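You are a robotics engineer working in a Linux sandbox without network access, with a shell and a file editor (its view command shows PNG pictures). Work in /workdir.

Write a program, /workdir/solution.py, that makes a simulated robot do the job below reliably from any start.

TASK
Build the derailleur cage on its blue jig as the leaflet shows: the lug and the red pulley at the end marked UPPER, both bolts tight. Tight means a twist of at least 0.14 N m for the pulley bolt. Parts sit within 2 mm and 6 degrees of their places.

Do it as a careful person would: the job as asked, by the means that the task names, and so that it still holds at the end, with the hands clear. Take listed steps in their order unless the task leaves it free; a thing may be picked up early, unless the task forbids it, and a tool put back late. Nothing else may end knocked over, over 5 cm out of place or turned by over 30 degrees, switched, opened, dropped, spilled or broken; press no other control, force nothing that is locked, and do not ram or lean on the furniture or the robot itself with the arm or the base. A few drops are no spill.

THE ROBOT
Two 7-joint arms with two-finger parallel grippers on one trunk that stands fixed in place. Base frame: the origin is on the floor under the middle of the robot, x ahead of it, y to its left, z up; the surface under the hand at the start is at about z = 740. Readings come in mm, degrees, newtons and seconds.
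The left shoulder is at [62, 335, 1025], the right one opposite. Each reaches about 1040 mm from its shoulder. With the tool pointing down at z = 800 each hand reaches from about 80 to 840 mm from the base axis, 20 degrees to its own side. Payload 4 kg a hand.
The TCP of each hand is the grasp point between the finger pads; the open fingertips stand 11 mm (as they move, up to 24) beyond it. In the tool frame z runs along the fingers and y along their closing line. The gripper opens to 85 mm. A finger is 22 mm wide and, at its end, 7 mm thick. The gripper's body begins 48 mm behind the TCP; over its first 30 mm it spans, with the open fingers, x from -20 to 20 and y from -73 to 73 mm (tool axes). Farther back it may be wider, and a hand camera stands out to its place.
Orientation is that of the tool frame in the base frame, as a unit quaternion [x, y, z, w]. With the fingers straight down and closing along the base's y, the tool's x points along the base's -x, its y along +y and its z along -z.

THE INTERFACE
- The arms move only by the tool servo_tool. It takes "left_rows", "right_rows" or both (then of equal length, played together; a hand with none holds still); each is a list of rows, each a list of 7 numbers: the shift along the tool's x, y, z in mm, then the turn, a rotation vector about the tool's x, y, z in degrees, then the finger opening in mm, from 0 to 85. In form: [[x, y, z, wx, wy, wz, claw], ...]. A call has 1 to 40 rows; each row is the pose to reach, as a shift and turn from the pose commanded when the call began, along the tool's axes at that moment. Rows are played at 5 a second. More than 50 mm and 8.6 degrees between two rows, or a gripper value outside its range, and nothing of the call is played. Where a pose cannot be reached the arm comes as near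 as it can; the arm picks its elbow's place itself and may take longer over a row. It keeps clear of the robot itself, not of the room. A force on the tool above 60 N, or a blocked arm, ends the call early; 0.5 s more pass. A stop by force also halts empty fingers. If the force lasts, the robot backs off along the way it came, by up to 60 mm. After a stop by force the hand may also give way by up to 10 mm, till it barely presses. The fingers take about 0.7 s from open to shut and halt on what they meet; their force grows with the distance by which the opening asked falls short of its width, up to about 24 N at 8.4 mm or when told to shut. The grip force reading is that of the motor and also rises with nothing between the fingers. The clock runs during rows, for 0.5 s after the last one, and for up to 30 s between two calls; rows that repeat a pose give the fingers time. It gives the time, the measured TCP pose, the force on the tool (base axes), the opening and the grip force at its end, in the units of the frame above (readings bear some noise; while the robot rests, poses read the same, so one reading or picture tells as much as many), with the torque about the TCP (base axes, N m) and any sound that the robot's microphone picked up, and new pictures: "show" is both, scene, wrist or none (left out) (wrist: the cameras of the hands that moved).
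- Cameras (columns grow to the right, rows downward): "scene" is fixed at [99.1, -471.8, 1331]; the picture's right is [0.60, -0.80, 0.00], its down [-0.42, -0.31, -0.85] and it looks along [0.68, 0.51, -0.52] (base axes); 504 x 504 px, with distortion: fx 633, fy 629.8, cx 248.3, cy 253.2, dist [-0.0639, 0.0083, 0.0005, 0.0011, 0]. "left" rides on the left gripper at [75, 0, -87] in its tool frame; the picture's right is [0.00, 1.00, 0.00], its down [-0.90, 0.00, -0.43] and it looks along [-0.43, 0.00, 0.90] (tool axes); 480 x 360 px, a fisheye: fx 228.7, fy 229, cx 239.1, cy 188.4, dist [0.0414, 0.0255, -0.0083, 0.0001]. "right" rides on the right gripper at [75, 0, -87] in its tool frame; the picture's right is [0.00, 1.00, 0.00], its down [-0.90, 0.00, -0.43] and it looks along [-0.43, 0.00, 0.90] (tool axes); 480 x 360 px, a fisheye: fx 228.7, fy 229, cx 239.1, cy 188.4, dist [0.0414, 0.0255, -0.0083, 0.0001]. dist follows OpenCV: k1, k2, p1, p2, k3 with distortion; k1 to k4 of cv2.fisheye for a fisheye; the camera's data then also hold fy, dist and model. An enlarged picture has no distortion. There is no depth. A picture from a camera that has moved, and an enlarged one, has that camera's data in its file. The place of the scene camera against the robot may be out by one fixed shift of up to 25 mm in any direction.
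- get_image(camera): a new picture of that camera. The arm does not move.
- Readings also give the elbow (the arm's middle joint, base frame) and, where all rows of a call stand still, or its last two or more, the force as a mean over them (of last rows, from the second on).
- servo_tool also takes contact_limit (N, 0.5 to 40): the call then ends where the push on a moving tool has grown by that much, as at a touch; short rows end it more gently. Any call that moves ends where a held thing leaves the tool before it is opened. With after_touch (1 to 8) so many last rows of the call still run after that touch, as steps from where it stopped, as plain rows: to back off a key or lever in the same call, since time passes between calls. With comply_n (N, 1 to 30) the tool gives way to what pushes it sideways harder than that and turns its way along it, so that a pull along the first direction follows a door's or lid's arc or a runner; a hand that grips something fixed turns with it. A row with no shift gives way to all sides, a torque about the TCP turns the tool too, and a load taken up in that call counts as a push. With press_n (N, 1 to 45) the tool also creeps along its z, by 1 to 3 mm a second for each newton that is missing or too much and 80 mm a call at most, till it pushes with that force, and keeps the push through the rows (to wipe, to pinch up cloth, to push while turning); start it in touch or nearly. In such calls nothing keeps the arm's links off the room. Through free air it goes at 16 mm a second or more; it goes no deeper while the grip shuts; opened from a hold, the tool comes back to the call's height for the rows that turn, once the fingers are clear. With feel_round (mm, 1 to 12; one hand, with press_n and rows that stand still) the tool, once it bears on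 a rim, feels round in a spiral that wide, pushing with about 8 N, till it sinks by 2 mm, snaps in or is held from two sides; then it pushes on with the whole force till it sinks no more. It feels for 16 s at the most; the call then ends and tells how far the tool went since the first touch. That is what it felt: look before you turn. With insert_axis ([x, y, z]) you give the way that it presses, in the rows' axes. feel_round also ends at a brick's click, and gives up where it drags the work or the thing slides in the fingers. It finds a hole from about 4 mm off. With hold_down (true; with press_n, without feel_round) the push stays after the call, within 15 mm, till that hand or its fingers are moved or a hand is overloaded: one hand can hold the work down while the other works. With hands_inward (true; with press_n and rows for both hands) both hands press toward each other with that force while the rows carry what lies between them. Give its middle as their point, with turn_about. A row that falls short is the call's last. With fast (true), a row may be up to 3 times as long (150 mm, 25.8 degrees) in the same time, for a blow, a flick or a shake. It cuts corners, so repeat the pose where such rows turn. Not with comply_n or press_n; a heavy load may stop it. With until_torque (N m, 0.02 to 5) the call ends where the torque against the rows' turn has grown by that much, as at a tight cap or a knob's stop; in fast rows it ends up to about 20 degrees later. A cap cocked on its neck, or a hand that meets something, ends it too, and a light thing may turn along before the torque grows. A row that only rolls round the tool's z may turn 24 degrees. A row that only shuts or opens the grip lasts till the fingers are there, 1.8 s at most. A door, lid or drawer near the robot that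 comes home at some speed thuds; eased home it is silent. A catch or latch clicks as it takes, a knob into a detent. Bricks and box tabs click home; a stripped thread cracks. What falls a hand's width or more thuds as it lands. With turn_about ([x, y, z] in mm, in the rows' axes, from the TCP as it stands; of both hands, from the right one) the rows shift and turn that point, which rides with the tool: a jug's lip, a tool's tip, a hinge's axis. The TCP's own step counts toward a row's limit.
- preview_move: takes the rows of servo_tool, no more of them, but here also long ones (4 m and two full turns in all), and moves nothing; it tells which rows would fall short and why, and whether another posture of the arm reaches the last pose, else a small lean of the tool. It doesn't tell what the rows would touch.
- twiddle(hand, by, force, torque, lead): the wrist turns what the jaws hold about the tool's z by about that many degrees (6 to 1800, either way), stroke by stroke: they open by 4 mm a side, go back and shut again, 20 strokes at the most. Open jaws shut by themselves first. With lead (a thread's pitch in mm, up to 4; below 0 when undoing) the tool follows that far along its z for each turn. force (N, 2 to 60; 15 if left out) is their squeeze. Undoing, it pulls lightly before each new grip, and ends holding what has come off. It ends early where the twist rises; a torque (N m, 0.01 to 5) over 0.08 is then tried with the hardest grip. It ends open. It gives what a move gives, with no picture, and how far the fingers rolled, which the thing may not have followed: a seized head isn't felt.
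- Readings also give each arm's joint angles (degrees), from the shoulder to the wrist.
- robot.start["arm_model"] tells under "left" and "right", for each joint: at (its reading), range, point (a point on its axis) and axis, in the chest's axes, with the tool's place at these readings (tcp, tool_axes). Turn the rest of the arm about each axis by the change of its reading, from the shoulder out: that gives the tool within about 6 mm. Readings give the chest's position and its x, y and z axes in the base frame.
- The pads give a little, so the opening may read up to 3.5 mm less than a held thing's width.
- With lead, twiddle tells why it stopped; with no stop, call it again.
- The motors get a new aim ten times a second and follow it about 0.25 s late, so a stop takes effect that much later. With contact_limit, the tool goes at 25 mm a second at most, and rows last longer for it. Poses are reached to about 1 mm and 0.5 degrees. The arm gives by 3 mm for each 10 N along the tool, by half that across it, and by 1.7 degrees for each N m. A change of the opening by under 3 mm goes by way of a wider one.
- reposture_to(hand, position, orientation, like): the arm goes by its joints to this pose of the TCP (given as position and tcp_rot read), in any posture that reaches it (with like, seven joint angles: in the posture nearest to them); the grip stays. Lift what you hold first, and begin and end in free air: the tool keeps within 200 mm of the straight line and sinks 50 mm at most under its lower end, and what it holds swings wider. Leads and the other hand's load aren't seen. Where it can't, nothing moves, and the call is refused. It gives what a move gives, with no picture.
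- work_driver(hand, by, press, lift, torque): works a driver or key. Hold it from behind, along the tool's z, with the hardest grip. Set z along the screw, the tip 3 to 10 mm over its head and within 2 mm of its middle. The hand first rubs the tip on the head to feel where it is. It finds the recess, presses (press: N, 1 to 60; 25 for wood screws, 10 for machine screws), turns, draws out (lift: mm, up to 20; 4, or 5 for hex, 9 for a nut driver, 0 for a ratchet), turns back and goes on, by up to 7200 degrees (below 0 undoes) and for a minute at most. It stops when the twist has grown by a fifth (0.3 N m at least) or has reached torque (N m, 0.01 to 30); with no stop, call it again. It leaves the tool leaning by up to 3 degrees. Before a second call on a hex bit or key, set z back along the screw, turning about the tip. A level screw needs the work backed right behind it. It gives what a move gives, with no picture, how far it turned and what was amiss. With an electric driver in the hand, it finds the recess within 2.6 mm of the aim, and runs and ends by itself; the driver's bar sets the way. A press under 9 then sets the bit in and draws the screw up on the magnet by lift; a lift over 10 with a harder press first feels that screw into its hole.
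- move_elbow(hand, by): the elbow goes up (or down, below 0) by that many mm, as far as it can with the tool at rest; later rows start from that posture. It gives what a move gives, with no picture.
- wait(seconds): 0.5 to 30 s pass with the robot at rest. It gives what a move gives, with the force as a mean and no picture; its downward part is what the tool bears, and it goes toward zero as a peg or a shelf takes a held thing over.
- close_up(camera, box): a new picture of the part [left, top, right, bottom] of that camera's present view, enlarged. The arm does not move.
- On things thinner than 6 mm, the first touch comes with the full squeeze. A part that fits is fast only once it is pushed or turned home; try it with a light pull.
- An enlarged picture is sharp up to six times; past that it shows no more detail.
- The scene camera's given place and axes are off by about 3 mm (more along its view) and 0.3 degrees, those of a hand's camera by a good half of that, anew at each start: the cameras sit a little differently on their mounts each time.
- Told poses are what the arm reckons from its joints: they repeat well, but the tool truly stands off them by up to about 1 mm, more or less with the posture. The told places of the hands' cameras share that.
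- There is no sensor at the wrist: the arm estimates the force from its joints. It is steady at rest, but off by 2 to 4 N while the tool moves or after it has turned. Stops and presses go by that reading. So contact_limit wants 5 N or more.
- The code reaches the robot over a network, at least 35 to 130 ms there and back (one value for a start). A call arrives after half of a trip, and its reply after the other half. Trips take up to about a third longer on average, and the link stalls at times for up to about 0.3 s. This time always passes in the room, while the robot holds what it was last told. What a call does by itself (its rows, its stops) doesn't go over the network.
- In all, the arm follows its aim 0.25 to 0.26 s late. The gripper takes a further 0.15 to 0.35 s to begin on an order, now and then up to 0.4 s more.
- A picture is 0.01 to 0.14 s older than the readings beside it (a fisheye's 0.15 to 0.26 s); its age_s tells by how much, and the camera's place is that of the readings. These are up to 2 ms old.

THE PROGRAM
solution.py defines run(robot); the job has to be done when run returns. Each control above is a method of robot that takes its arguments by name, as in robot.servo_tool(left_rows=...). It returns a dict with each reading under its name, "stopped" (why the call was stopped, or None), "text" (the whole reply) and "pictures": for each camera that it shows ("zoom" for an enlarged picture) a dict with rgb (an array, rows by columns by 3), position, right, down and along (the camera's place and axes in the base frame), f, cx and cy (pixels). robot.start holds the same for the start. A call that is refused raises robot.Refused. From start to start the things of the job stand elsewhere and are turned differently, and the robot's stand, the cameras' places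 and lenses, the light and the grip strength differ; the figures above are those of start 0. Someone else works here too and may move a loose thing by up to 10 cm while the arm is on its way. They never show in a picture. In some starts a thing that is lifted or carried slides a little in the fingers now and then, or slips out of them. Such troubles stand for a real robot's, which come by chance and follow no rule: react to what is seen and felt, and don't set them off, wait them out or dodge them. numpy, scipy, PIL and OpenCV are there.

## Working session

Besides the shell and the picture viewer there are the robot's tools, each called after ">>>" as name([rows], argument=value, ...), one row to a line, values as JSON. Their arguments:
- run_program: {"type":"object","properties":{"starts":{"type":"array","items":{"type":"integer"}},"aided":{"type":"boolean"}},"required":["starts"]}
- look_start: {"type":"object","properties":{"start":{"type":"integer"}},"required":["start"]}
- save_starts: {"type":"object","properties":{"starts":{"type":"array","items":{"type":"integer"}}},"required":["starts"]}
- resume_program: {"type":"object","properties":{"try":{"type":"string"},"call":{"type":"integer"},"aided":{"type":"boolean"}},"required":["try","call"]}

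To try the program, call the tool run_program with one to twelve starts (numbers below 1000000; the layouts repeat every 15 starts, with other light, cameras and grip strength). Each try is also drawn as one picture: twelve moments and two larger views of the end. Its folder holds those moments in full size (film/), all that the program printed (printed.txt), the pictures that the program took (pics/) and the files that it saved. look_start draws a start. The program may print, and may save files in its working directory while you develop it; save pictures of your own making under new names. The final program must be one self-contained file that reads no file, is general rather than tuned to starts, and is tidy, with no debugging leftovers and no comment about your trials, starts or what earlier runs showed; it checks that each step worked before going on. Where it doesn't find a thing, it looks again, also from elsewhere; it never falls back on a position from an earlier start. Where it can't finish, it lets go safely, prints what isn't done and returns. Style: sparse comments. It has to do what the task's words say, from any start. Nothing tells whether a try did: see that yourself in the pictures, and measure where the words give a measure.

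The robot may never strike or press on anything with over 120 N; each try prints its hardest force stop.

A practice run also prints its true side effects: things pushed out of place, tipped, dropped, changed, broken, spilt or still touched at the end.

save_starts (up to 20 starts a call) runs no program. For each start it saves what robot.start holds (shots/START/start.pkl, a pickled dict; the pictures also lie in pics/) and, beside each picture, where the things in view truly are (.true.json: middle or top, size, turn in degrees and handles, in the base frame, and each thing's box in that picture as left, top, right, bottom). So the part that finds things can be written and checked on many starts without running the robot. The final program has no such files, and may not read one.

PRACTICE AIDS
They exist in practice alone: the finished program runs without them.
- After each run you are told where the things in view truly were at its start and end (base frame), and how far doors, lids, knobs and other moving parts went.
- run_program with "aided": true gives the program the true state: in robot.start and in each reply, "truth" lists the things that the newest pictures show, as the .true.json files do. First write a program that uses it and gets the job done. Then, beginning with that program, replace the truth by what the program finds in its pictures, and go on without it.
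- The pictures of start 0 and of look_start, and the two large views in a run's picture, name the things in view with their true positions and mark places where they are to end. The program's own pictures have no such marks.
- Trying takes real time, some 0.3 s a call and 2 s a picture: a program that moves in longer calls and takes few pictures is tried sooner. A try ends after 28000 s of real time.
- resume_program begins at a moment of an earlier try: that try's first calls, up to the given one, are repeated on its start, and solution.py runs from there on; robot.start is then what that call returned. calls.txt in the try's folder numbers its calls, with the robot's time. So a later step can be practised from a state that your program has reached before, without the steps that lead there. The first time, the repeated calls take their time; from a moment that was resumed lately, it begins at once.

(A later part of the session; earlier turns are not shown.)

```bash
cd /workdir; ls; wc -l src/*; cat mk.sh; cat src/a_geom.py src/b_view.py src/c_arm.py
```

```text
__pycache__
dev
lg.sh
mk.sh
mont.py
pics
runs
shots
sm.sh
solution.py
src
start0
   93 src/a_geom.py
  275 src/b_view.py
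  171 src/c_arm.py
  231 src/d_parts.py
  137 src/e_bench.py
  139 src/f_find.py
  210 src/g_plan.py
  114 src/h_cell.py
  233 src/i_fit.py
  218 src/k_bolts.py
   71 src/l_main.py
   49 src/z_debug.py
 1941 total
#!/bin/bash
cat src/[a-y]_*.py src/z_debug.py "$@" > solution.py; python3 -m py_compile solution.py
"""Builds the derailleur cage on its jig. Lengths are in mm, angles in degrees."""
from collections import namedtuple
from functools import lru_cache
from itertools import product

import cv2
import numpy as np
from scipy.spatial.transform import Rotation

EX, EY, EZ = np.eye(3)


def vec(*values):
    return np.array(values, float)


def unit(v):
    v = np.asarray(v, float)
    return v / np.maximum(np.linalg.norm(v, axis=-1, keepdims=True), 1e-12)


def norm(v):
    return float(np.linalg.norm(v))


def gap(a, b):
    return norm(np.asarray(a)[:2] - np.asarray(b)[:2])


def at_height(p, z):
    return vec(p[0], p[1], z)


def rot(turn):
    return cv2.Rodrigues(np.radians(np.asarray(turn, float)))[0]


def turn_of(R):
    return Rotation.from_matrix(R).as_rotvec(degrees=True)


def heading(v):
    return float(np.degrees(np.arctan2(v[1], v[0])))


def level(yaw):
    return vec(np.cos(np.radians(yaw)), np.sin(np.radians(yaw)), 0)


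def wrap(angle, period=360.):
    return (angle + period / 2) % period - period / 2


def tilt_of(axis):
    return float(np.degrees(np.arccos(np.clip(axis[2], -1, 1))))


def tool_axes(yaw, lean=0.):
    """Fingers down, the camera on the side `yaw`; with `lean` the tips swing out to that side."""
    return rot(yaw * EZ) @ rot(-lean * EY) @ np.diag([1., -1., -1.])


class Pose:
    def __init__(self, p=(0, 0, 0), R=np.eye(3)):
        self.p, self.R = np.array(p, float), np.array(R, float)

    def __matmul__(self, other):
        return Pose(self(other.p), self.R @ other.R)

    def __call__(self, points):
        return np.asarray(points, float) @ self.R.T + self.p

    def local(self, points):
        return (np.asarray(points, float) - self.p) @ self.R

    def inverse(self):
        return Pose(-self.p @ self.R, self.R.T)

    def shifted(self, by):
        return Pose(self.p + by, self.R)

    def nudged(self, step):
        return Pose(self.p + step[:3], rot(step[3:6]) @ self.R)

    @property
    def yaw(self):
        return heading(self.R[:, 0])

    @property
    def axis(self):
        return self.R[:, 2]


# ---------------------------------------------------------------- pictures and edge fitting

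class View:
    """A picture with its lens and the pose of its camera."""

    def __init__(self, picture, pose=None, hand=None, opening=0.):
        self.hand, self.opening = hand, opening
        self.rgb = np.asarray(picture['rgb'])
        self.pose = pose or told_pose(picture)
        self.f = vec(picture['f'], picture.get('fy', picture['f']))
        self.centre = vec(picture['cx'], picture['cy'])
        self.dist = picture.get('dist')
        self.fisheye = picture.get('model') == 'fisheye'
        self.size = vec(self.rgb.shape[1], self.rgb.shape[0])
        self._cache = {}

    def _bend(self, angle):
        k = self.dist
        return 1 + angle ** 2 * (k[0] + angle ** 2 * (k[1] + angle ** 2 * (k[2] + angle ** 2 * k[3])))

    def project(self, points):
        v = self.pose.local(points)
        if self.fisheye:
            r = np.maximum(np.linalg.norm(v[..., :2], axis=-1, keepdims=True), 1e-9)
            angle = np.minimum(np.arctan2(r, v[..., 2:]), 1.6)
            return v[..., :2] / r * angle * self._bend(angle) * self.f + self.centre
        xy = v[..., :2] / np.maximum(v[..., 2:], 1e-3)
        if self.dist is not None:
            r2 = np.minimum((xy ** 2).sum(-1, keepdims=True), 2)
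            xy = xy * (1 + r2 * (self.dist[0] + r2 * self.dist[1]))
        return xy * self.f + self.centre

    def rays(self, pixels):
        xy = seen = (np.asarray(pixels, float) - self.centre) / self.f
        if self.fisheye:
            angle = r = np.maximum(np.linalg.norm(seen, axis=-1, keepdims=True), 1e-9)
            for _ in range(8):
                angle = r / self._bend(angle)
            xy = seen / r * np.tan(np.minimum(angle, 1.5))
        elif self.dist is not None:
            for _ in range(5):
                r2 = (xy ** 2).sum(-1, keepdims=True)
                xy = seen / (1 + r2 * (self.dist[0] + r2 * self.dist[1]))
        return unit(np.concatenate([xy, np.ones_like(xy[..., :1])], -1)) @ self.pose.R.T

    def on_plane(self, pixels, z):
        rays = self.rays(pixels)
        return self.pose.p + rays * (z - self.pose.p[2]) / np.minimum(rays[..., 2:], -1e-3)

    def inside(self, pixels, margin=0):
        return np.all((pixels >= margin) & (pixels <= self.size - 1 - margin), axis=-1)

    def shows(self, points):
        """Which points the camera's own gripper leaves in sight."""
        points = np.asarray(points, float)
        clear = np.ones(points.shape[:-1], bool)
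        if self.hand is not None:
            eye = self.hand.local(self.pose.p)
            way = self.hand.local(points) - eye + 1e-9
            for low, high in gripper_boxes(self.opening):
                a, b = (low - eye) / way, (high - eye) / way
                enter, leave = np.minimum(a, b).max(-1), np.maximum(a, b).min(-1)
                clear &= (enter > leave) | (enter > 1) | (leave < 0)
        return clear

    def scale(self, point):
        """Pixels per mm at a point."""
        return self.f[0] / self.pose.local(point)[2]

    def soft(self, sigma):
        if sigma not in self._cache:
            self._cache[sigma] = smooth(16 * np.sqrt(self.rgb + np.float32(8)), sigma)
        return self._cache[sigma]

    def edges(self, sigma, floor):
        """Edge directions as doubled angles: near unit length on edges whose contrast exceeds the floor."""
        if (sigma, floor) not in self._cache:
            dx, dy = (cv2.Sobel(self.soft(sigma), -1, *order, scale=sigma / 8) for order in ((1, 0), (0, 1)))
            xx, yy, xy = (cv2.transform(a * b, np.ones((1, 3))) for a, b in ((dx, dx), (dy, dy), (dx, dy)))
            ridge = cv2.dilate(xx + yy, np.ones((2 * round(3 * sigma) + 1,) * 2, np.uint8))
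            energy = np.maximum(xx + yy, .45 * ridge) + np.float32(floor ** 2)
            self._cache[sigma, floor] = np.dstack([xx - yy, 2 * xy]) / energy[..., None]
        return self._cache[sigma, floor]

    def from_above(self, centre, half, pitch):
        """The picture turned to look straight down, `pitch` mm a pixel at the centre, and which pixels it holds."""
        size = np.round(2 * np.ones(2) * half / pitch).astype(int)
        offset = (centre - self.pose.p) / pitch
        lens = dict(f=-offset[2], cx=size[0] // 2 - offset[0], cy=size[1] // 2 + offset[1])
        top = View(dict(lens, rgb=np.zeros(size[::-1])), Pose(self.pose.p, np.diag([1., -1., -1.])))
        points = top.on_plane(np.dstack(np.meshgrid(*map(np.arange, size))), centre[2])
        pixels = self.project(points)
        top.rgb = sample(self.rgb, pixels)
        clear = cv2.resize(self.shows(points[::4, ::4]).astype(np.float32), tuple(map(int, size)))
        return top, self.inside(pixels, 3) & (clear > .99)


def told_pose(picture):
    axes = np.array([picture['right'], picture['down'], picture['along']], float).T
    return Pose(picture['position'], Rotation.from_matrix(axes).as_matrix())


def sample(image, pixels):
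    flat = np.asarray(pixels, np.float32).reshape(-1, pixels.shape[-2], 2)
    values = cv2.remap(image, flat, None, cv2.INTER_LINEAR, borderMode=cv2.BORDER_REPLICATE)
    return values.reshape(pixels.shape[:-1] + image.shape[2:])


def smooth(image, sigma):
    return cv2.GaussianBlur(np.asarray(image, np.float32), (0, 0), sigma)


def line(a, b, count, outward):
    """Edges are rows of a point, a tangent and the direction out of the thing."""
    a, b = vec(*a), vec(*b)
    points = a + (b - a) * np.linspace(0, 1, count)[:, None]
    return np.hstack([points, np.tile(unit(b - a), (count, 1)), np.tile(outward, (count, 1))])


def arc(centre, radius, count, start=0., end=None, hole=False, u=EX, v=EY):
    angles = np.linspace(start, start + 360, count, endpoint=False) if end is None else np.linspace(start, end, count)
    cos, sin = np.cos(np.radians(angles))[:, None], np.sin(np.radians(angles))[:, None]
    radial = cos * u + sin * v
    return np.hstack([vec(*centre) + radius * radial, cos * v - sin * u, -radial if hole else radial])


def placed(edges, pose):
    return np.hstack([pose(edges[:, :3]), edges[:, 3:6] @ pose.R.T, edges[:, 6:] @ pose.R.T])


def edge_pixels(view, edges):
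    pixels = view.project(edges[:, :3])
    along = unit(view.project(edges[:, :3] + .05 * edges[:, 3:6]) - pixels)
    across = np.c_[-along[:, 1], along[:, 0]]
    outward = (across * (view.project(edges[:, :3] + .05 * edges[:, 6:]) - pixels)).sum(1)
    return pixels, across * np.where(outward < 0, -1, 1)[:, None]


def find_edges(field, pixels, across, reach):
    """The strongest step near each pixel: a fall outward in a one-channel field, any change in a colour one."""
    steps = np.linspace(-reach, reach, 2 * int(max(reach * 2, 6)) + 1)
    probes = pixels[:, None] + steps[None, :, None] * across[:, None]
    change = sample(field, probes - across[:, None]) - sample(field, probes + across[:, None])
    if change.ndim == 3:
        change = np.linalg.norm(change, axis=2)
    left, mid, right = change[:, :-2], change[:, 1:-1], change[:, 2:]
    peaks = np.where((mid >= left) & (mid >= right), mid, 0)
    best = (peaks * (1 - .5 * (steps[1:-1] / reach) ** 2)).argmax(1)
    left, mid, right, strength = (a[np.arange(len(best)), best] for a in (left, mid, right, peaks))
    between = np.clip(.5 * (right - left) / np.maximum(2 * mid - left - right, 1e-6), -.5, .5)
    return steps[best + 1] + between * (steps[1] - steps[0]), strength


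def fit_pose(sights, outline, pose, spread, reaches=(1.2, .7, .4, .25), floor=3.):
    """Moves a pose until the outline lies on edges in the (view, field) pairs; gives it and the share that fits."""
    start, total, share = pose, np.zeros(6), 0.
    stiffness = np.diag(1 / np.maximum(np.asarray(spread, float), 1e-4) ** 2)
    for reach in reaches:
        slopes, offsets, found = [], [], []
        for view, field in sights:
            edges = placed(outline(pose.local(view.pose.p)), pose)
            pixels, across = edge_pixels(view, edges)
            keep = view.inside(pixels, 4) & view.shows(edges[:, :3])
            if not keep.any():
                continue
            points, pixels, across = edges[keep, :3], pixels[keep], across[keep]
            scale = view.scale(points.mean(0))
            offset, strength = find_edges(field, pixels, across, max(reach * scale, 2.))
            moves = [*np.eye(3), *(np.radians(np.cross(e, points - pose.p)) for e in np.eye(3))]
            slopes.append(np.stack([((view.project(points + .1 * m) - pixels) * across).sum(1) * 10 for m in moves], 1))
            offsets.append(offset)
            found.append(strength > floor)
        if not slopes:
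            return pose, 0.
        slopes, offsets, found = np.vstack(slopes), np.concatenate(offsets), np.concatenate(found)
        step, width = np.zeros(6), max(reach * scale, 2.)
        for width in (width, width / 2, max(width / 4, 1.), max(width / 4, 1.)):
            weight = found / (1 + ((offsets - slopes @ step) / width) ** 2) ** 2 * min(1., 30 / len(found))
            step = np.linalg.solve(slopes.T * weight @ slopes + stiffness,
                                   slopes.T * weight @ offsets - stiffness @ total)
        total = total + step
        pose = start.nudged(total)
        share = float(np.mean(found & (abs(offsets - slopes @ step) < 1.3))) * min(1., len(found) / 12)
    return pose, share


def template(view, outline, pose):
    """The pixels of the outline that are in sight, and their doubled angles."""
    edges = placed(outline(pose.local(view.pose.p)), pose)
    pixels, across = edge_pixels(view, edges)
    keep = view.inside(pixels) & view.shows(edges[:, :3])
    x, y = across[keep].T
    return pixels[keep], np.c_[x * x - y * y, 2 * x * y]


def slide_search(view, outline, poses, span, floor=5.):
    """Slides each pose on its level to where the picture's edges agree best; gives each with its score, up to 1."""
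    scale = view.scale(poses[0].p)
    sigma = float(max(round(.22 * scale), 1))
    field = view.edges(sigma, floor)
    ticks = np.linspace(-1, 1, 2 * int(span * scale / sigma + 2) + 1) * span * scale
    shifts = np.stack(np.meshgrid(ticks, ticks), -1).reshape(-1, 1, 2)
    results = []
    for pose in poses:
        pixels, angles = template(view, outline, pose)
        if len(pixels) < 8:
            results.append((0., pose))
            continue
        scores = np.einsum('spk,pk->s', sample(field, pixels + shifts), angles) / len(pixels)
        point = view.on_plane(view.project(pose.p) + shifts[scores.argmax(), 0], pose.p[2])
        results.append((float(scores.max()), Pose(point, pose.R)))
    return results


def best_of(scored):
    return max(scored, key=lambda entry: entry[0])


def sightings(view, outline, attitudes, z, pitch, floor, least):
    """Scans a whole picture for an outline in any of these attitudes; gives scores and poses on the level z."""
    corners = view.on_plane(view.size * [[0, .5], [1, .5], [.5, 0], [.5, 1]], z)
    low, high = corners.min(0), corners.max(0)
    top, held = view.from_above((low + high) / 2, np.minimum(high - low, 600)[:2] / 2, pitch)
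    field = top.edges(1.2, floor) * held[..., None]
    best, which = np.zeros(held.shape, np.float32), np.zeros(held.shape, int)
    for index, R in enumerate(attitudes):
        pose = Pose((low + high) / 2, R)
        pixels, angles = template(top, outline, pose)
        cells = np.round(pixels - top.project(pose.p)).astype(int)
        reach = abs(cells).max()
        kernel = np.zeros((2 * reach + 1, 2 * reach + 1, 2), np.float32)
        np.add.at(kernel, (cells[:, 1] + reach, cells[:, 0] + reach), angles / len(cells))
        score = sum(cv2.filter2D(field[..., k], -1, kernel[..., k], borderType=cv2.BORDER_CONSTANT) for k in (0, 1))
        which[score > best] = index
        best = np.maximum(best, score)
    peaks = (best > least) & (best == cv2.dilate(best, np.ones((15, 15), np.uint8)))
    return [(float(best[row, column]), Pose(top.on_plane((column, row), z), attitudes[which[row, column]]))
            for row, column in np.argwhere(peaks)]


def bright_spots(view, z):
    """Outlines, on the level z, of the spots that are brighter or more golden than their surroundings."""
    shrink = 1 / (1.5 * view.scale(view.on_plane(view.size / 2, z)))
    small = cv2.resize(view.rgb, None, fx=shrink, fy=shrink, interpolation=cv2.INTER_AREA)

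    def features(rgb):
        green, blue = np.log(rgb[..., 1] + 20), np.log(rgb[..., 2] + 20)
        return np.dstack([green, blue, green - blue])
    small = cv2.medianBlur(cv2.copyMakeBorder(small, *[13] * 4, cv2.BORDER_REFLECT), 27)[13:-13, 13:-13]
    around = cv2.dilate(features(small.astype(np.float32)), np.ones((5, 5), np.uint8))
    excess = (features(smooth(view.rgb, .8)) - cv2.resize(around, view.rgb.shape[1::-1])).max(2)
    spots = []
    for least in (.17, .3):
        mask = cv2.morphologyEx((excess > least).astype(np.uint8), cv2.MORPH_CLOSE, np.ones((5, 5), np.uint8))
        for contour in outer_contours(mask):
            if cv2.contourArea(contour) > 30 and view.inside(contour, 2).all():
                spots.append(view.on_plane(contour[:, 0], z))
    return [spot[:, :2].astype(np.float32) for spot in spots if view.shows(spot.mean(0))]


def outer_contours(mask):
    return cv2.findContours(mask.astype(np.uint8), cv2.RETR_EXTERNAL, cv2.CHAIN_APPROX_NONE)[0]


def crossing(eyes, points):
    """The place nearest to the lines from these eyes through these points, and how far they miss it."""
    squashes = [np.eye(3) - np.outer(ray, ray) for ray in unit(np.subtract(points, eyes))]
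    place = np.linalg.lstsq(sum(squashes), sum(s @ eye for s, eye in zip(squashes, eyes)), rcond=None)[0]
    return place, max(norm(s @ (place - eye)) for s, eye in zip(squashes, eyes))


def colour_sights(views):
    return [(view, view.soft(1.)) for view in views]


# ---------------------------------------------------------------- the hands

WIDE_OPEN = 85.
CAMERA_MOUNT = Pose([75, 0, -87], rot(-25.47 * EY) @ rot(90 * EZ))


def tip_length(opening):
    """How far the fingertips stand beyond the TCP."""
    return np.sqrt(57.2 ** 2 - (opening / 2 - 5.6) ** 2) - 32.6


def gripper_boxes(opening):
    half, tip = opening / 2, tip_length(opening)
    boxes = [((-30, -45, -110), (30, 45, -60)), ((-21, -25, -60), (21, 25, -47))]
    for side in (-1, 1):
        for width, inner, outer, back, front in ((11.2, half + .2, half + 7.5, tip - 38, tip + .2),
                                                 (8, half + 7, half + 15, tip - 38, tip - 6),
                                                 (16, half * .85, half + 24, tip - 55, tip - 38),
                                                 (20, half * .5, half + 30, -60, tip - 55)):
            low, high = sorted((side * inner, side * outer))
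            boxes.append(((-width, low, back), (width, high, front)))
    return [(vec(*low), vec(*high)) for low, high in boxes]


def finger_edges(side):
    """Dark-to-light edges of an open finger's pad, in the tool frame."""
    y, tip, heel, half, corner = 42.84, 11.1, -26.58, 10.92, 4.93
    flat, rim = half - corner, vec(np.cos(.6), 0, np.sin(.6)) * corner
    edges = np.vstack([
        line((-half, y, heel + 2), (-half, y, tip - corner), 24, -EY),
        arc((-flat, y, tip - corner), corner, 6, 0, 90, u=-EX, v=EZ),
        line((-flat, y, tip), (flat, y, tip), 12, EZ),
        line(rim + (flat, y + 1.5, tip - corner), rim + (flat, y + 6, tip - corner), 14, EX),
        line((half, y + 1.74, heel + 1), (half, y + 1.74, tip - corner), 20, EY),
        line((half, y + 6.81, heel + 1), (half, y + 6.81, tip - 14), 14, -EY),
        line((-half, y + .5, heel), (-half, y + 3.5, heel), 10, -EX)])
    return edges * np.tile([1, side, 1], 3)


class Arm:
    def __init__(self, robot, name):
        self.robot, self.name = robot, name
        self.side = 1 if name == 'left' else -1
        model = robot.start['arm_model'][name]
        self.shoulder = Pose(robot.start['chest position'], np.array(robot.start['chest axes']).T)(model['point'][1])
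        self.lens = View(robot.start['pictures'][name], CAMERA_MOUNT)
        self.read(robot.start)
        self.told_offset = self.pose.local(robot.start['pictures'][name]['position'])
        self.aim, self.doubt, self.claw = self.pose, .2, WIDE_OPEN
        self.parked, self.calibrated, self.held = False, False, None

    @staticmethod
    def yaw_of(R):
        return wrap(heading(R[:, 1]) + 90)

    @property
    def yaw(self):
        """The commanded yaw, counted on past half a turn as the last joint is wound."""
        wound = -self.side * self.joints[6]
        return wound + wrap(self.yaw_of(self.aim.R) - wound)

    @property
    def load(self):
        """The pose of what the fingers hold."""
        return self.pose @ self.held.pose

    def read(self, reply):
        def value(key):
            return reply[f'{self.name}_{key}']
        self.reply = reply
        self.pose = Pose(value('position'), Rotation.from_quat(value('tcp_rot')).as_matrix())
        self.force, self.torque = vec(*value('contact_force')), vec(*value('ft_torque'))
        self.opening, self.elbow, self.joints = value('opening'), vec(*value('elbow')), vec(*value('joint angles'))
        return reply

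    def resync(self, reply):
        """Takes the readings of a call that chose its own end pose."""
        self.read(reply)
        self.aim, self.doubt = self.pose, 1.
        return reply

    def play(self, poses, claws, pressing=False, **options):
        """Rows are relative to the commanded pose, so that is tracked through the scatter of the readings."""
        start = self.aim
        rows = [[*map(float, start.local(pose.p)), *map(float, turn_of(start.R.T @ pose.R)), float(claw)]
                for pose, claw in zip(poses, claws)]
        reply = self.read(self.robot.servo_tool(**{f'{self.name}_rows': np.round(rows, 4).tolist()}, **options))
        self.aim, self.claw = poses[-1], claws[-1]
        self.doubt += (norm(self.aim.p - start.p) / 200) ** 2 + .01
        if reply['stopped'] and 'press_n' not in options:
            way = unit(self.aim.p - start.p)
            self.aim = self.aim.shifted(way * (way @ (self.pose.p - self.aim.p)))
        shift, turn = self.pose.p - self.aim.p, turn_of(self.pose.R @ self.aim.R.T)
        if 'press_n' in options or norm(turn) > 1.5 or norm(shift) > (8 if pressing else 2):
            self.aim, self.doubt = self.pose, 1.
        elif not pressing and not reply['stopped'] and norm(self.aim.p - start.p) > 1:
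            gain = self.doubt = self.doubt / (1 + self.doubt)
            self.aim = self.aim.nudged(np.r_[gain * shift, .3 * turn * (norm(rows[-1][3:6]) > 1)])
        return reply

    def path(self, goals, step):
        poses, at, yaw = [], self.aim, self.yaw
        for goal in goals:
            turn = self.yaw_of(goal.R) - yaw if norm(goal.R - at.R) > 1e-6 else 0.
            first = rot(-yaw * EZ) @ at.R
            swing = turn_of(rot(-(yaw + turn) * EZ) @ goal.R @ first.T)
            count = int(np.ceil(max(norm(goal.p - at.p) / step, np.hypot(turn, norm(swing)) / 7.8, 1e-3)))
            for t in np.arange(1, count + 1) / count:
                poses.append(Pose(at.p + t * (goal.p - at.p), rot((yaw + t * turn) * EZ) @ rot(t * swing) @ first))
            at, yaw = goal, yaw + turn
        return poses

    def move(self, *goals, claw=None, step=35., settle=0, **options):
        """Goes through the goals; tells whether it arrived."""
        poses = self.path(goals, step) + [goals[-1]] * settle
        while poses:
            count = 1
            while count < min(40, len(poses)) and norm(turn_of(self.aim.R.T @ poses[count].R)) < 165:
                count += 1
            if self.play(poses[:count], [self.claw if claw is None else claw] * count, **options)['stopped']:
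                return False
            poses = self.path(poses[count:count + 1], step + 3) + poses[count + 1:]
        return norm(self.pose.p - goals[-1].p) < 2.5

    def shift(self, by, **options):
        return self.move(self.aim.shifted(by), **options)

    def grip(self, *claws):
        self.play([self.aim] * len(claws), claws, pressing=True)

    def rest(self, seconds=.5):
        self.read(self.robot.wait(seconds=seconds))

    def view_of(self, picture):
        told = told_pose(picture)
        R = told.R @ CAMERA_MOUNT.R.T
        self.told_offset += .15 * ((told.p - self.pose.p) @ R - self.told_offset)
        hand = Pose(told.p - R @ self.told_offset, R)
        return View(picture, hand @ self.lens.pose, hand, self.opening)

    def look(self):
        return self.view_of(self.robot.get_image(camera=self.name)['pictures'][self.name])

    def zoom(self, point, radius):
        local = self.pose.local(point)
        half = float(np.clip(radius / norm(local - self.lens.pose.p) * self.lens.f[0], 34, 130))
        middle = np.clip(self.lens.project(local), half, self.lens.size - half)
        box = np.round(np.r_[middle - half, middle + half]).tolist()
        return self.view_of(self.robot.close_up(camera=self.name, box=box)['pictures']['zoom'])

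    def calibrate(self):
        """Finds how the camera sits on its mount from the outline of the open fingers."""
        grid = np.stack(np.meshgrid(*[np.arange(-6, 6.1, .5)] * 3), -1).reshape(-1, 3)
        sights, score = [], 0
        for side in (-1, 1):
            view = self.zoom(self.pose([0, 47 * side, -9]), 24)
            view.pose, view.hand = CAMERA_MOUNT, None
            grey = view.rgb.mean(2)
            edges = finger_edges(side)[::2]
            across = 3 * edge_pixels(view, edges)[1]
            pixels, soft = view.project(edges[:, :3] + grid[:, None]), smooth(np.log(grey + 10), 2.5)
            score = score + np.clip(sample(soft, pixels + across) - sample(soft, pixels - across), -.1, .5).mean(1)
            sights.append((view, -smooth(grey, .8)))
        edges = np.vstack([finger_edges(-1), finger_edges(1)])
        fingers, share = fit_pose(sights, lambda eye: edges, Pose(grid[score.argmax()]),
                                  (3, 3, 3, .2, .2, .2), (.7, .4, .25, .25), 2.5)
        if share > .6:
            self.lens.pose, self.calibrated = fingers.inverse() @ CAMERA_MOUNT, True
        note('calibration', self.name, share, self.lens.pose.p - CAMERA_MOUNT.p, turn_of(fingers.R))  #D
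```

```bash
cd /workdir; cat src/d_parts.py src/e_bench.py
```

```text
# ---------------------------------------------------------------- shapes of the parts

POST_X, POST_TOP, POST_BORE = 46., 12.5, 2.21
PIN_X, PIN_TOP, JIG_SEAT, JIG_BASE = 11., 41.5, 34., 6.
JIG_HALF = (75., 35.)
TRAY_HALF, TRAY_TOP, TRAY_REST = (100., 80.), 8., 20.
BOLT_TIP = -12.


def silhouette(contour, eye, low, high, chamfer):
    """The edges at which a chamfered slab with this contour ends, seen from the eye."""
    outward = contour[:, 6:]
    above = eye[2] - (low + high) / 2 + 1e-6
    slope = -((eye - contour[:, :3]) * outward).sum(1) / above
    steep = abs(slope) < 1
    edges = contour.copy()
    edges[:, 2] = np.where(slope > 0, high - chamfer * steep, low + chamfer * steep)
    edges[:, :3] -= outward * chamfer * ~steep[:, None]
    edges[:, 6:] = unit(outward + slope[:, None] * EZ)
    return edges


def cylinder(eye, radius, low, high, chamfer, count=40, centre=(0, 0, 0)):
    edges = [silhouette(arc(centre, radius, count), eye, low, high, chamfer)]
    toward = unit(eye - centre)
    flank = int(norm(toward[:2]) * (high - low - 2 * chamfer) * count / (7 * radius))
    for side in (-1, 1) if flank > 1 else ():
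        out = side * unit(np.cross(EZ, toward))
        foot = centre + radius * out
        edges.append(line(foot + (low + chamfer) * EZ, foot + (high - chamfer) * EZ, flank, out))
    return np.vstack(edges)


def bore(eye, centre, radius, half, chamfer, count):
    edges = silhouette(arc(centre, radius, count, hole=True), eye, -half, half, chamfer)
    way = eye - edges[:, :3]
    mouth = edges[:, :2] + way[:, :2] * (np.sign(eye[2]) * half - edges[:, 2:3]) / (way[:, 2:] + 1e-6)
    return edges[np.linalg.norm(mouth - vec(*centre)[:2], axis=1) < radius + chamfer + .01]


def both_sides(x0, x1, y, count, hole=False):
    return np.vstack([line((x0, side * y, 0), (x1, side * y, 0), count, (-side if hole else side) * EY)
                      for side in (-1, 1)])


def shield_outline(eye):
    return np.vstack([cylinder(eye, 10, -.8, .8, .4, 60),
                      arc((0, 0, .8 * np.sign(eye[2])), 3.9, 16, hole=True)])


def bush_outline(eye):
    return np.vstack([cylinder(eye, 6, -2.5, 2.5, .45, 48), bore(eye, (0, 0, 0), 3.5, 2.5, .45, 20)])


def head_face(eye):
    return np.vstack([arc((0, 0, -.2), 3.85, 36), arc((0, 0, 0), 2.55, 24, hole=True)])


def head_outline(eye):
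    return placed(head_face(eye), Pose(3 * EZ))


def bit_outline(eye):
    out = level(heading(eye) + 90)
    flanks = [line(2.15 * side * out + 1.5 * EZ, 2.15 * side * out + 14 * EZ, 12, side * out) for side in (-1, 1)]
    return np.vstack([*flanks, arc((0, 0, 0), 2.1, 14, heading(eye) - 50, heading(eye) + 50)])


def bolt_outline(eye):
    """The flank of the head mirrors the table, so its end faces count wherever they show."""
    facing = unit(eye)[2]
    shank = cylinder(eye, 1.95, BOLT_TIP, -3, .4, 24)
    way = eye - shank[:, :3]
    under_head = shank[:, :2] + way[:, :2] * (-3 - shank[:, 2:3]) / (way[:, 2:] + 1e-6)
    shank = shank[(shank[:, 2] < -4) & ((np.linalg.norm(under_head, axis=1) > 4.3) | (facing < 0))]
    if facing > .5:
        return np.vstack([shank, head_outline(eye)])
    if facing < -.5:
        return np.vstack([shank, arc((0, 0, -2.8), 3.85, 32, heading(eye) - 145, heading(eye) + 145)])
    return np.vstack([shank, cylinder(eye, 4, -3, 3, .45, 40)])


def pulley_outline(teeth, radius):
    tooth = [line((radius, -.7, 0), (radius, .7, 0), 2, EX)]
    for side in (-1, 1):
        tooth.append(line((radius - .8, 1.68 * side, 0), (radius - 3.2, 2.2 * side, 0), 2, unit((.22, side, 0))))
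    root = level(180 / teeth)
    tooth.append(arc((radius - 2.2) * root, 4, 3, 150 + 180 / teeth, 210 + 180 / teeth, hole=True))
    contour = np.vstack([placed(np.vstack(tooth), Pose(R=rot(360 * k / teeth * EZ))) for k in range(teeth)])

    def outline(eye):
        return silhouette(contour, eye, -1.1, 1.1, .3)
    return outline


def post_mouth(eye, centre=(0, 0, 0)):
    return arc(centre, POST_BORE, 30, hole=True)


OUTER_CONTOUR = np.vstack([both_sides(-28, 28, 10, 14), arc((-POST_X, 0, 0), 16, 30, 65, 295),
                           arc((POST_X, 0, 0), 16, 12, 10, 115), arc((62.8, -14.1, 0), 8, 12, -110, 30),
                           both_sides(21, 29, 2.6, 3, True), both_sides(-29, -21, 2.6, 3, True)])
INNER_CONTOUR = np.vstack([both_sides(-32, 32, 10, 14), arc((-POST_X, 0, 0), 13, 24, 70, 290),
                           arc((POST_X, 0, 0), 13, 24, -110, 110),
                           both_sides(8, 23, 2.6, 5, True), both_sides(-23, -8, 2.6, 5, True)])


def outer_outline(eye):
    edges = silhouette(OUTER_CONTOUR, eye, -1.5, 1.5, .35)
    mouths = [post_mouth(eye, (x, 0, POST_TOP)) for x in (-POST_X, POST_X) if unit(eye)[2] > .3]
    return np.vstack([edges, *mouths])


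def inner_outline(eye):
    return np.vstack([silhouette(INNER_CONTOUR, eye, -1.5, 1.5, .35),
                      *(bore(eye, (side * POST_X, 0, 0), 3.6, 1.5, .35, 12) for side in (-1, 1))])


def slab_contour(half_length, half_width, count):
    ends = placed(both_sides(8 - half_width, half_width - 8, half_length, count), Pose(R=rot(90 * EZ)))
    return np.vstack([both_sides(8 - half_length, half_length - 8, half_width, count), ends])


def jig_base_outline(eye):
    return silhouette(slab_contour(*JIG_HALF, 16), eye, 0, JIG_BASE, .5)


def tray_outline(eye):
    return silhouette(slab_contour(*TRAY_HALF, 20), eye, 0, TRAY_TOP, .5)


def jig_top_outline(eye):
    edges = []
    for side in (-1, 1):
        edges += [arc((side * POST_X, 0, JIG_SEAT), 11, 30), arc((side * PIN_X, 0, PIN_TOP), 1.65, 16),
                  cylinder(eye, 3, JIG_SEAT, PIN_TOP - 3, 0, 20, vec(side * PIN_X, 0, 0))]
    return np.vstack(edges)


class Solid:
    """A box, grown by a radius in its own x and y."""

    def __init__(self, pose, half, radius=0.):
        self.pose, self.half, self.radius = pose, vec(*half), radius

    def moved(self, pose):
        return Solid(pose @ self.pose, self.half, self.radius)

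    def rim(self):
        ring = arc((0, 0, 0), self.radius, 24) if self.radius else both_sides(-self.half[0], *self.half[:2], 20)
        return self.pose(np.vstack([ring[:, :3] + side * self.half[2] * EZ for side in (-1, 1)]))

    def distance(self, points):
        x, y, z = np.moveaxis(abs(self.pose.local(points)) - self.half, -1, 0)
        return corner_distance(corner_distance(x, y) - self.radius, z)


def corner_distance(a, b):
    return np.where((a > 0) & (b > 0), np.sqrt(a * a + b * b), np.maximum(a, b))


def disc(x, y, radius, low, high):
    return Solid(Pose((x, y, (low + high) / 2)), (0, 0, (high - low) / 2), radius)


def clearance(solids, points, enough=30.):
    """The distance from each point to the nearest solid, as far as it matters."""
    points = np.asarray(points, float)
    low, high = points.reshape(-1, 3).min(0), points.reshape(-1, 3).max(0)
    nearest = np.full(points.shape[:-1], enough)
    for solid in solids:
        if solid.distance((low + high) / 2) < norm(high - low) / 2 + enough:
            nearest = np.minimum(nearest, solid.distance(points))
    return nearest


def turned(period, step):
    return [rot(yaw * EZ) for yaw in np.arange(0, period - 1e-6, step)]


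def tipped(tilts, step=30):
    return [rot(yaw * EZ) @ rot(tilt * EY) for tilt in tilts for yaw in range(0, 360, step)]


class Kind:
    """A sort of part. `under` is how far below its middle the fingertips may reach."""

    def __init__(self, name, outline, solids, width, under, resting, leaning=(), teeth=0):
        self.name, self.outline, self.solids, self.teeth = name, outline, solids, teeth
        self.width, self.under, self.resting, self.leaning = width, under, resting, list(leaning)
        self.hull = np.vstack([solid.rim() for solid in solids])
        self.reach, self.foot = np.linalg.norm(self.hull, axis=1).max(), -self.hull[:, 2].min()
        self.is_large, self.is_plate = self.reach > 20, self.reach > 50
        self.contrast = 2. if self.is_plate else 3.5


def pulley(name, teeth, radius):
    return Kind(name, pulley_outline(teeth, radius), [disc(0, 0, radius, -1.1, 1.1), disc(0, 0, 9, -2.5, 2.5)],
                2 * radius, 8, turned(360 / teeth, 60 / teeth), teeth=teeth)


def plate_solids(boss):
    return [Solid(Pose(), (POST_X, 10, 1.5))] + [disc(x, 0, boss, -1.5, 1.5) for x in (-POST_X, POST_X)]


SHIELD = Kind('dust shield', shield_outline, [disc(0, 0, 10, -.85, .85)], 20, 2.8, [np.eye(3)], tipped((25, 45, 65)))
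BUSH = Kind('bush', bush_outline, [disc(0, 0, 6, -2.5, 2.5)], 12, 4, [np.eye(3)], tipped((40, 90)))
BOLT = Kind('bolt', bolt_outline, [disc(0, 0, 4, -3, 3), disc(0, 0, 2, BOLT_TIP, -3)], 8, 8.8,
            [np.eye(3), rot(180 * EX)], tipped((25, 55, 125, 155)) + tipped((80, 90), 15))
HEAD = Kind('bolt head', head_outline, BOLT.solids, 8, 1, [np.eye(3)])
DRIVER = Kind('driver', bit_outline, [disc(0, 0, 13.5, 64, 135.5), disc(0, 0, 2.5, 0, 64)], 26, 13, [np.eye(3)])
RED, PURPLE = pulley('red pulley', 11, 24.5), pulley('purple pulley', 13, 28.5)
OUTER = Kind('outer plate', outer_outline, plate_solids(16) + [disc(62.8, -14.1, 8, -1.5, 1.5)]
             + [disc(x, 0, 3, 1.5, POST_TOP) for x in (-POST_X, POST_X)], 20, 7, turned(360, 4))
INNER = Kind('inner plate', inner_outline, plate_solids(13), 20, 4, turned(180, 4),
             [R @ rot(35 * EX) for R in turned(360, 4)])


class Part:
    def __init__(self, kind, pose):
        self.kind, self.pose = kind, pose

    @property
    def solids(self):
        return [solid.moved(self.pose) for solid in self.kind.solids]

    @property
    def bottom(self):
        return self.pose(self.kind.hull)[:, 2].min()


# ---------------------------------------------------------------- the jig, the trays and what stands around

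TABLE = 740.
DRIVER_TUBE, TUBE_TOP, TUBE_DEPTH = (70., -48.), 53.5, 45.
JIG = [Solid(Pose(), (17, 7.5, JIG_SEAT)), *(disc(x, 0, 11, 0, JIG_SEAT) for x in (-POST_X, POST_X))]
PARTS_TRAY = [*(disc(-72, y, 5.6, 0, TRAY_REST) for y in (-57, -19, 19, 57)),
              *(disc(-38, y, 5, 0, TRAY_REST) for y in (-40, 40)),
              *(disc(10, y, 9, 0, TRAY_REST) for y in (-38, 40)),
              *(disc(68, y, 4, 0, 23) for y in (15, 55)), disc(*DRIVER_TUBE, 10, 0, TUBE_TOP)]
PLATE_TRAY = [Solid(Pose((x, y, 0)), (half, 3.8, TRAY_REST)) for x, half in ((-50, 20), (45, 15.5)) for y in (-27, 27)]


class Trouble(Exception):
    """A setback that another attempt may overcome."""


class Stuck(Exception):
    """The job cannot go on."""


def cool_patches(view, centre, half, excess, known=()):
    """Outlines of the large areas that are bluer than the wood, each with whether it is darker too."""
    top, held = view.from_above(centre, half, 2.)
    if held.mean() < .05:
        return []
    rgb = smooth(top.rgb, .8) + 10
    coolness = np.log(rgb[..., 2] / rgb[..., 0])
    mask = held & (coolness > np.percentile(coolness[held], 25) + excess)
    mask &= (rgb[..., 0] < 255) | (rgb[..., 2] > 230)
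    wood = np.median(rgb[..., 0][held & ~mask])
    mask &= clearance(known, top.on_plane(np.dstack(np.indices(mask.shape)[::-1]), centre[2])) > 8
    filled = np.zeros(mask.shape, np.uint8)
    cv2.drawContours(filled, outer_contours(mask), -1, 1, -1)
    patches, neck = [], np.ones((15, 15), np.uint8)
    for core in outer_contours(cv2.erode(filled, neck)):
        inside = cv2.dilate(cv2.drawContours(np.zeros_like(filled), [core], -1, 1, -1), neck) > 0
        patches.append((top.on_plane(outer_contours(inside)[0][:, 0], centre[2])[:, :2].astype(np.float32),
                        np.median(rgb[..., 0][inside]) < .7 * wood))
    return patches


def rectangle(patch):
    middle, sides, yaw = cv2.minAreaRect(patch)
    return Pose((*middle, TABLE), rot((yaw + 90 * (sides[1] > sides[0])) * EZ)), vec(max(sides), min(sides)) / 2


def slabs(views, centre, window, half, excesses):
    """Rough poses of the rectangles of that size."""
    found = []
    for view in views:
        for excess in excesses:
            for patch, _ in cool_patches(view, centre, window, excess):
                pose, size = rectangle(patch)
                found.append((norm(size - half), pose))
    poses = []
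    for error, pose in sorted(found, key=lambda entry: entry[0]):
        if error < 11 and all(gap(pose.p, other.p) > 30 for other in poses):
            poses.append(pose)
    return poses


def fit_slab(views, outline, pose):
    return fit_pose(colour_sights(views), outline, pose, (9, 9, .01, .01, .01, 5), (6, 4, 2, 1.2), 8.)[0]


def brightness(views, points):
    values = [sample(view.rgb, view.project(points))[view.shows(points)] for view in views]
    return float(np.vstack([*values, np.zeros((1, 3))]).mean())


def labelled_end_first(views, base):
    """The jig's frame: seen from the side of the labels, UPPER (x) is on the left."""
    labels = np.array([(x * side, y, JIG_BASE) for side in (-1, 1) for x in range(32, 62, 2) for y in range(19, 29)])
    frames = [base, base @ Pose(R=rot(180 * EZ))]
    return max(frames, key=lambda frame: brightness(views, frame(labels)))


def neighbour_solids(patch, dark, toward):
    """A long edge that faces the work is the foot of a standing card; another dark patch is a tray of tall things."""
    hull = cv2.approxPolyDP(cv2.convexHull(patch), 4, True)[:, 0]
    corners = np.c_[hull, np.full(len(hull), TABLE)]
    a, b = max(zip(corners, np.roll(corners, -1, 0)), key=lambda edge: np.cross(edge[1] - toward, edge[0] - toward)[2])
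    if norm(b - a) > 250:
        frame = Pose((a + b) / 2, rot(heading(b - a) * EZ) @ rot(-20 * EX))
        return [Solid(frame @ Pose((0, 75, 140)), (norm(b - a) / 2 + 8, 75, 146))]
    pose, half = rectangle(patch)
    return [Solid(pose, (*half, 120))] if dark else []


class Bench:
    """What is known to stand where."""

    def __init__(self, jig, plate_tray, parts_tray, views):
        self.jig, self.plate_tray, self.parts_tray = jig, plate_tray, parts_tray
        self.loose, self.fitted, self.neighbours, self.failed_grasps = [], {}, [], []
        self.place_fixtures()
        own = np.array([slab.pose.p + 10 * EZ for slab in self.slabs])
        for view in views:
            for patch, dark in cool_patches(view, jig.p + 100 * EX, vec(250, 480), .25, self.slabs):
                self.neighbours += [s for s in neighbour_solids(patch, dark, jig.p) if s.distance(own).min() > 70]
        self.place_fixtures()

    def place_fixtures(self):
        jig, trays = self.jig, (self.plate_tray, self.parts_tray)
        self.slabs = [Solid(jig, (*JIG_HALF, JIG_BASE))] + [Solid(tray, (*TRAY_HALF, TRAY_TOP)) for tray in trays]
        self.fixed = self.slabs + self.neighbours + [Solid(Pose(jig.p - 50 * EZ), (2000, 2000, 50))]
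        for frame, solids in zip((jig, *trays), (JIG, PLATE_TRAY, PARTS_TRAY)):
            self.fixed += [solid.moved(frame) for solid in solids]
        self.tube_mouth = self.parts_tray((*DRIVER_TUBE, TUBE_TOP))
        self.driver = Part(DRIVER, Pose(self.tube_mouth - TUBE_DEPTH * EZ)).solids
        self.screws = [disc(*(slab.half[:2] - 7.5) * (x, y), 4, 0, slab.half[2] + 2).moved(slab.pose)
                       for slab in self.slabs for x in (-1, 1) for y in (-1, 1)]

    def solids(self, loose=True, without=None):
        parts = [*self.fitted.values(), *(self.loose if loose else [])]
        return self.fixed + self.driver + [solid for part in parts if part is not without for solid in part.solids]

    def free_spot(self):
        spots = [self.jig((x, y, 0)) for y in (150, 110) for x in (0, -45, 45)]
        others = [solid for part in self.loose for solid in part.solids]
        return max(spots, key=lambda spot: clearance(others, spot, 80.))

    def floor_at(self, point):
        return TABLE + max([0.] + [slab.half[2] for slab in self.slabs if slab.distance(at_height(point, TABLE)) < 0])


def recognise_bench(views):
    for pose in slabs(views, vec(640, 0, TABLE + JIG_BASE), vec(300, 550), JIG_HALF, (1., 1.15, 1.3)):
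        jig = labelled_end_first(views, fit_slab(views, jig_base_outline, pose))
        rough = slabs(views, jig.p + TRAY_TOP * EZ, vec(250, 400), TRAY_HALF, (.3, .45))
        trays = [fit_slab(views, tray_outline, tray) for tray in rough if gap(tray.p, jig.p) < 260]
        if len(trays) == 2:
            trays = [Pose(tray.p, rot(wrap(tray.yaw, 180) * EZ)) for tray in trays]
            return Bench(jig, *sorted(trays, key=lambda tray: -jig.local(tray.p)[0]), views)
    return None
```

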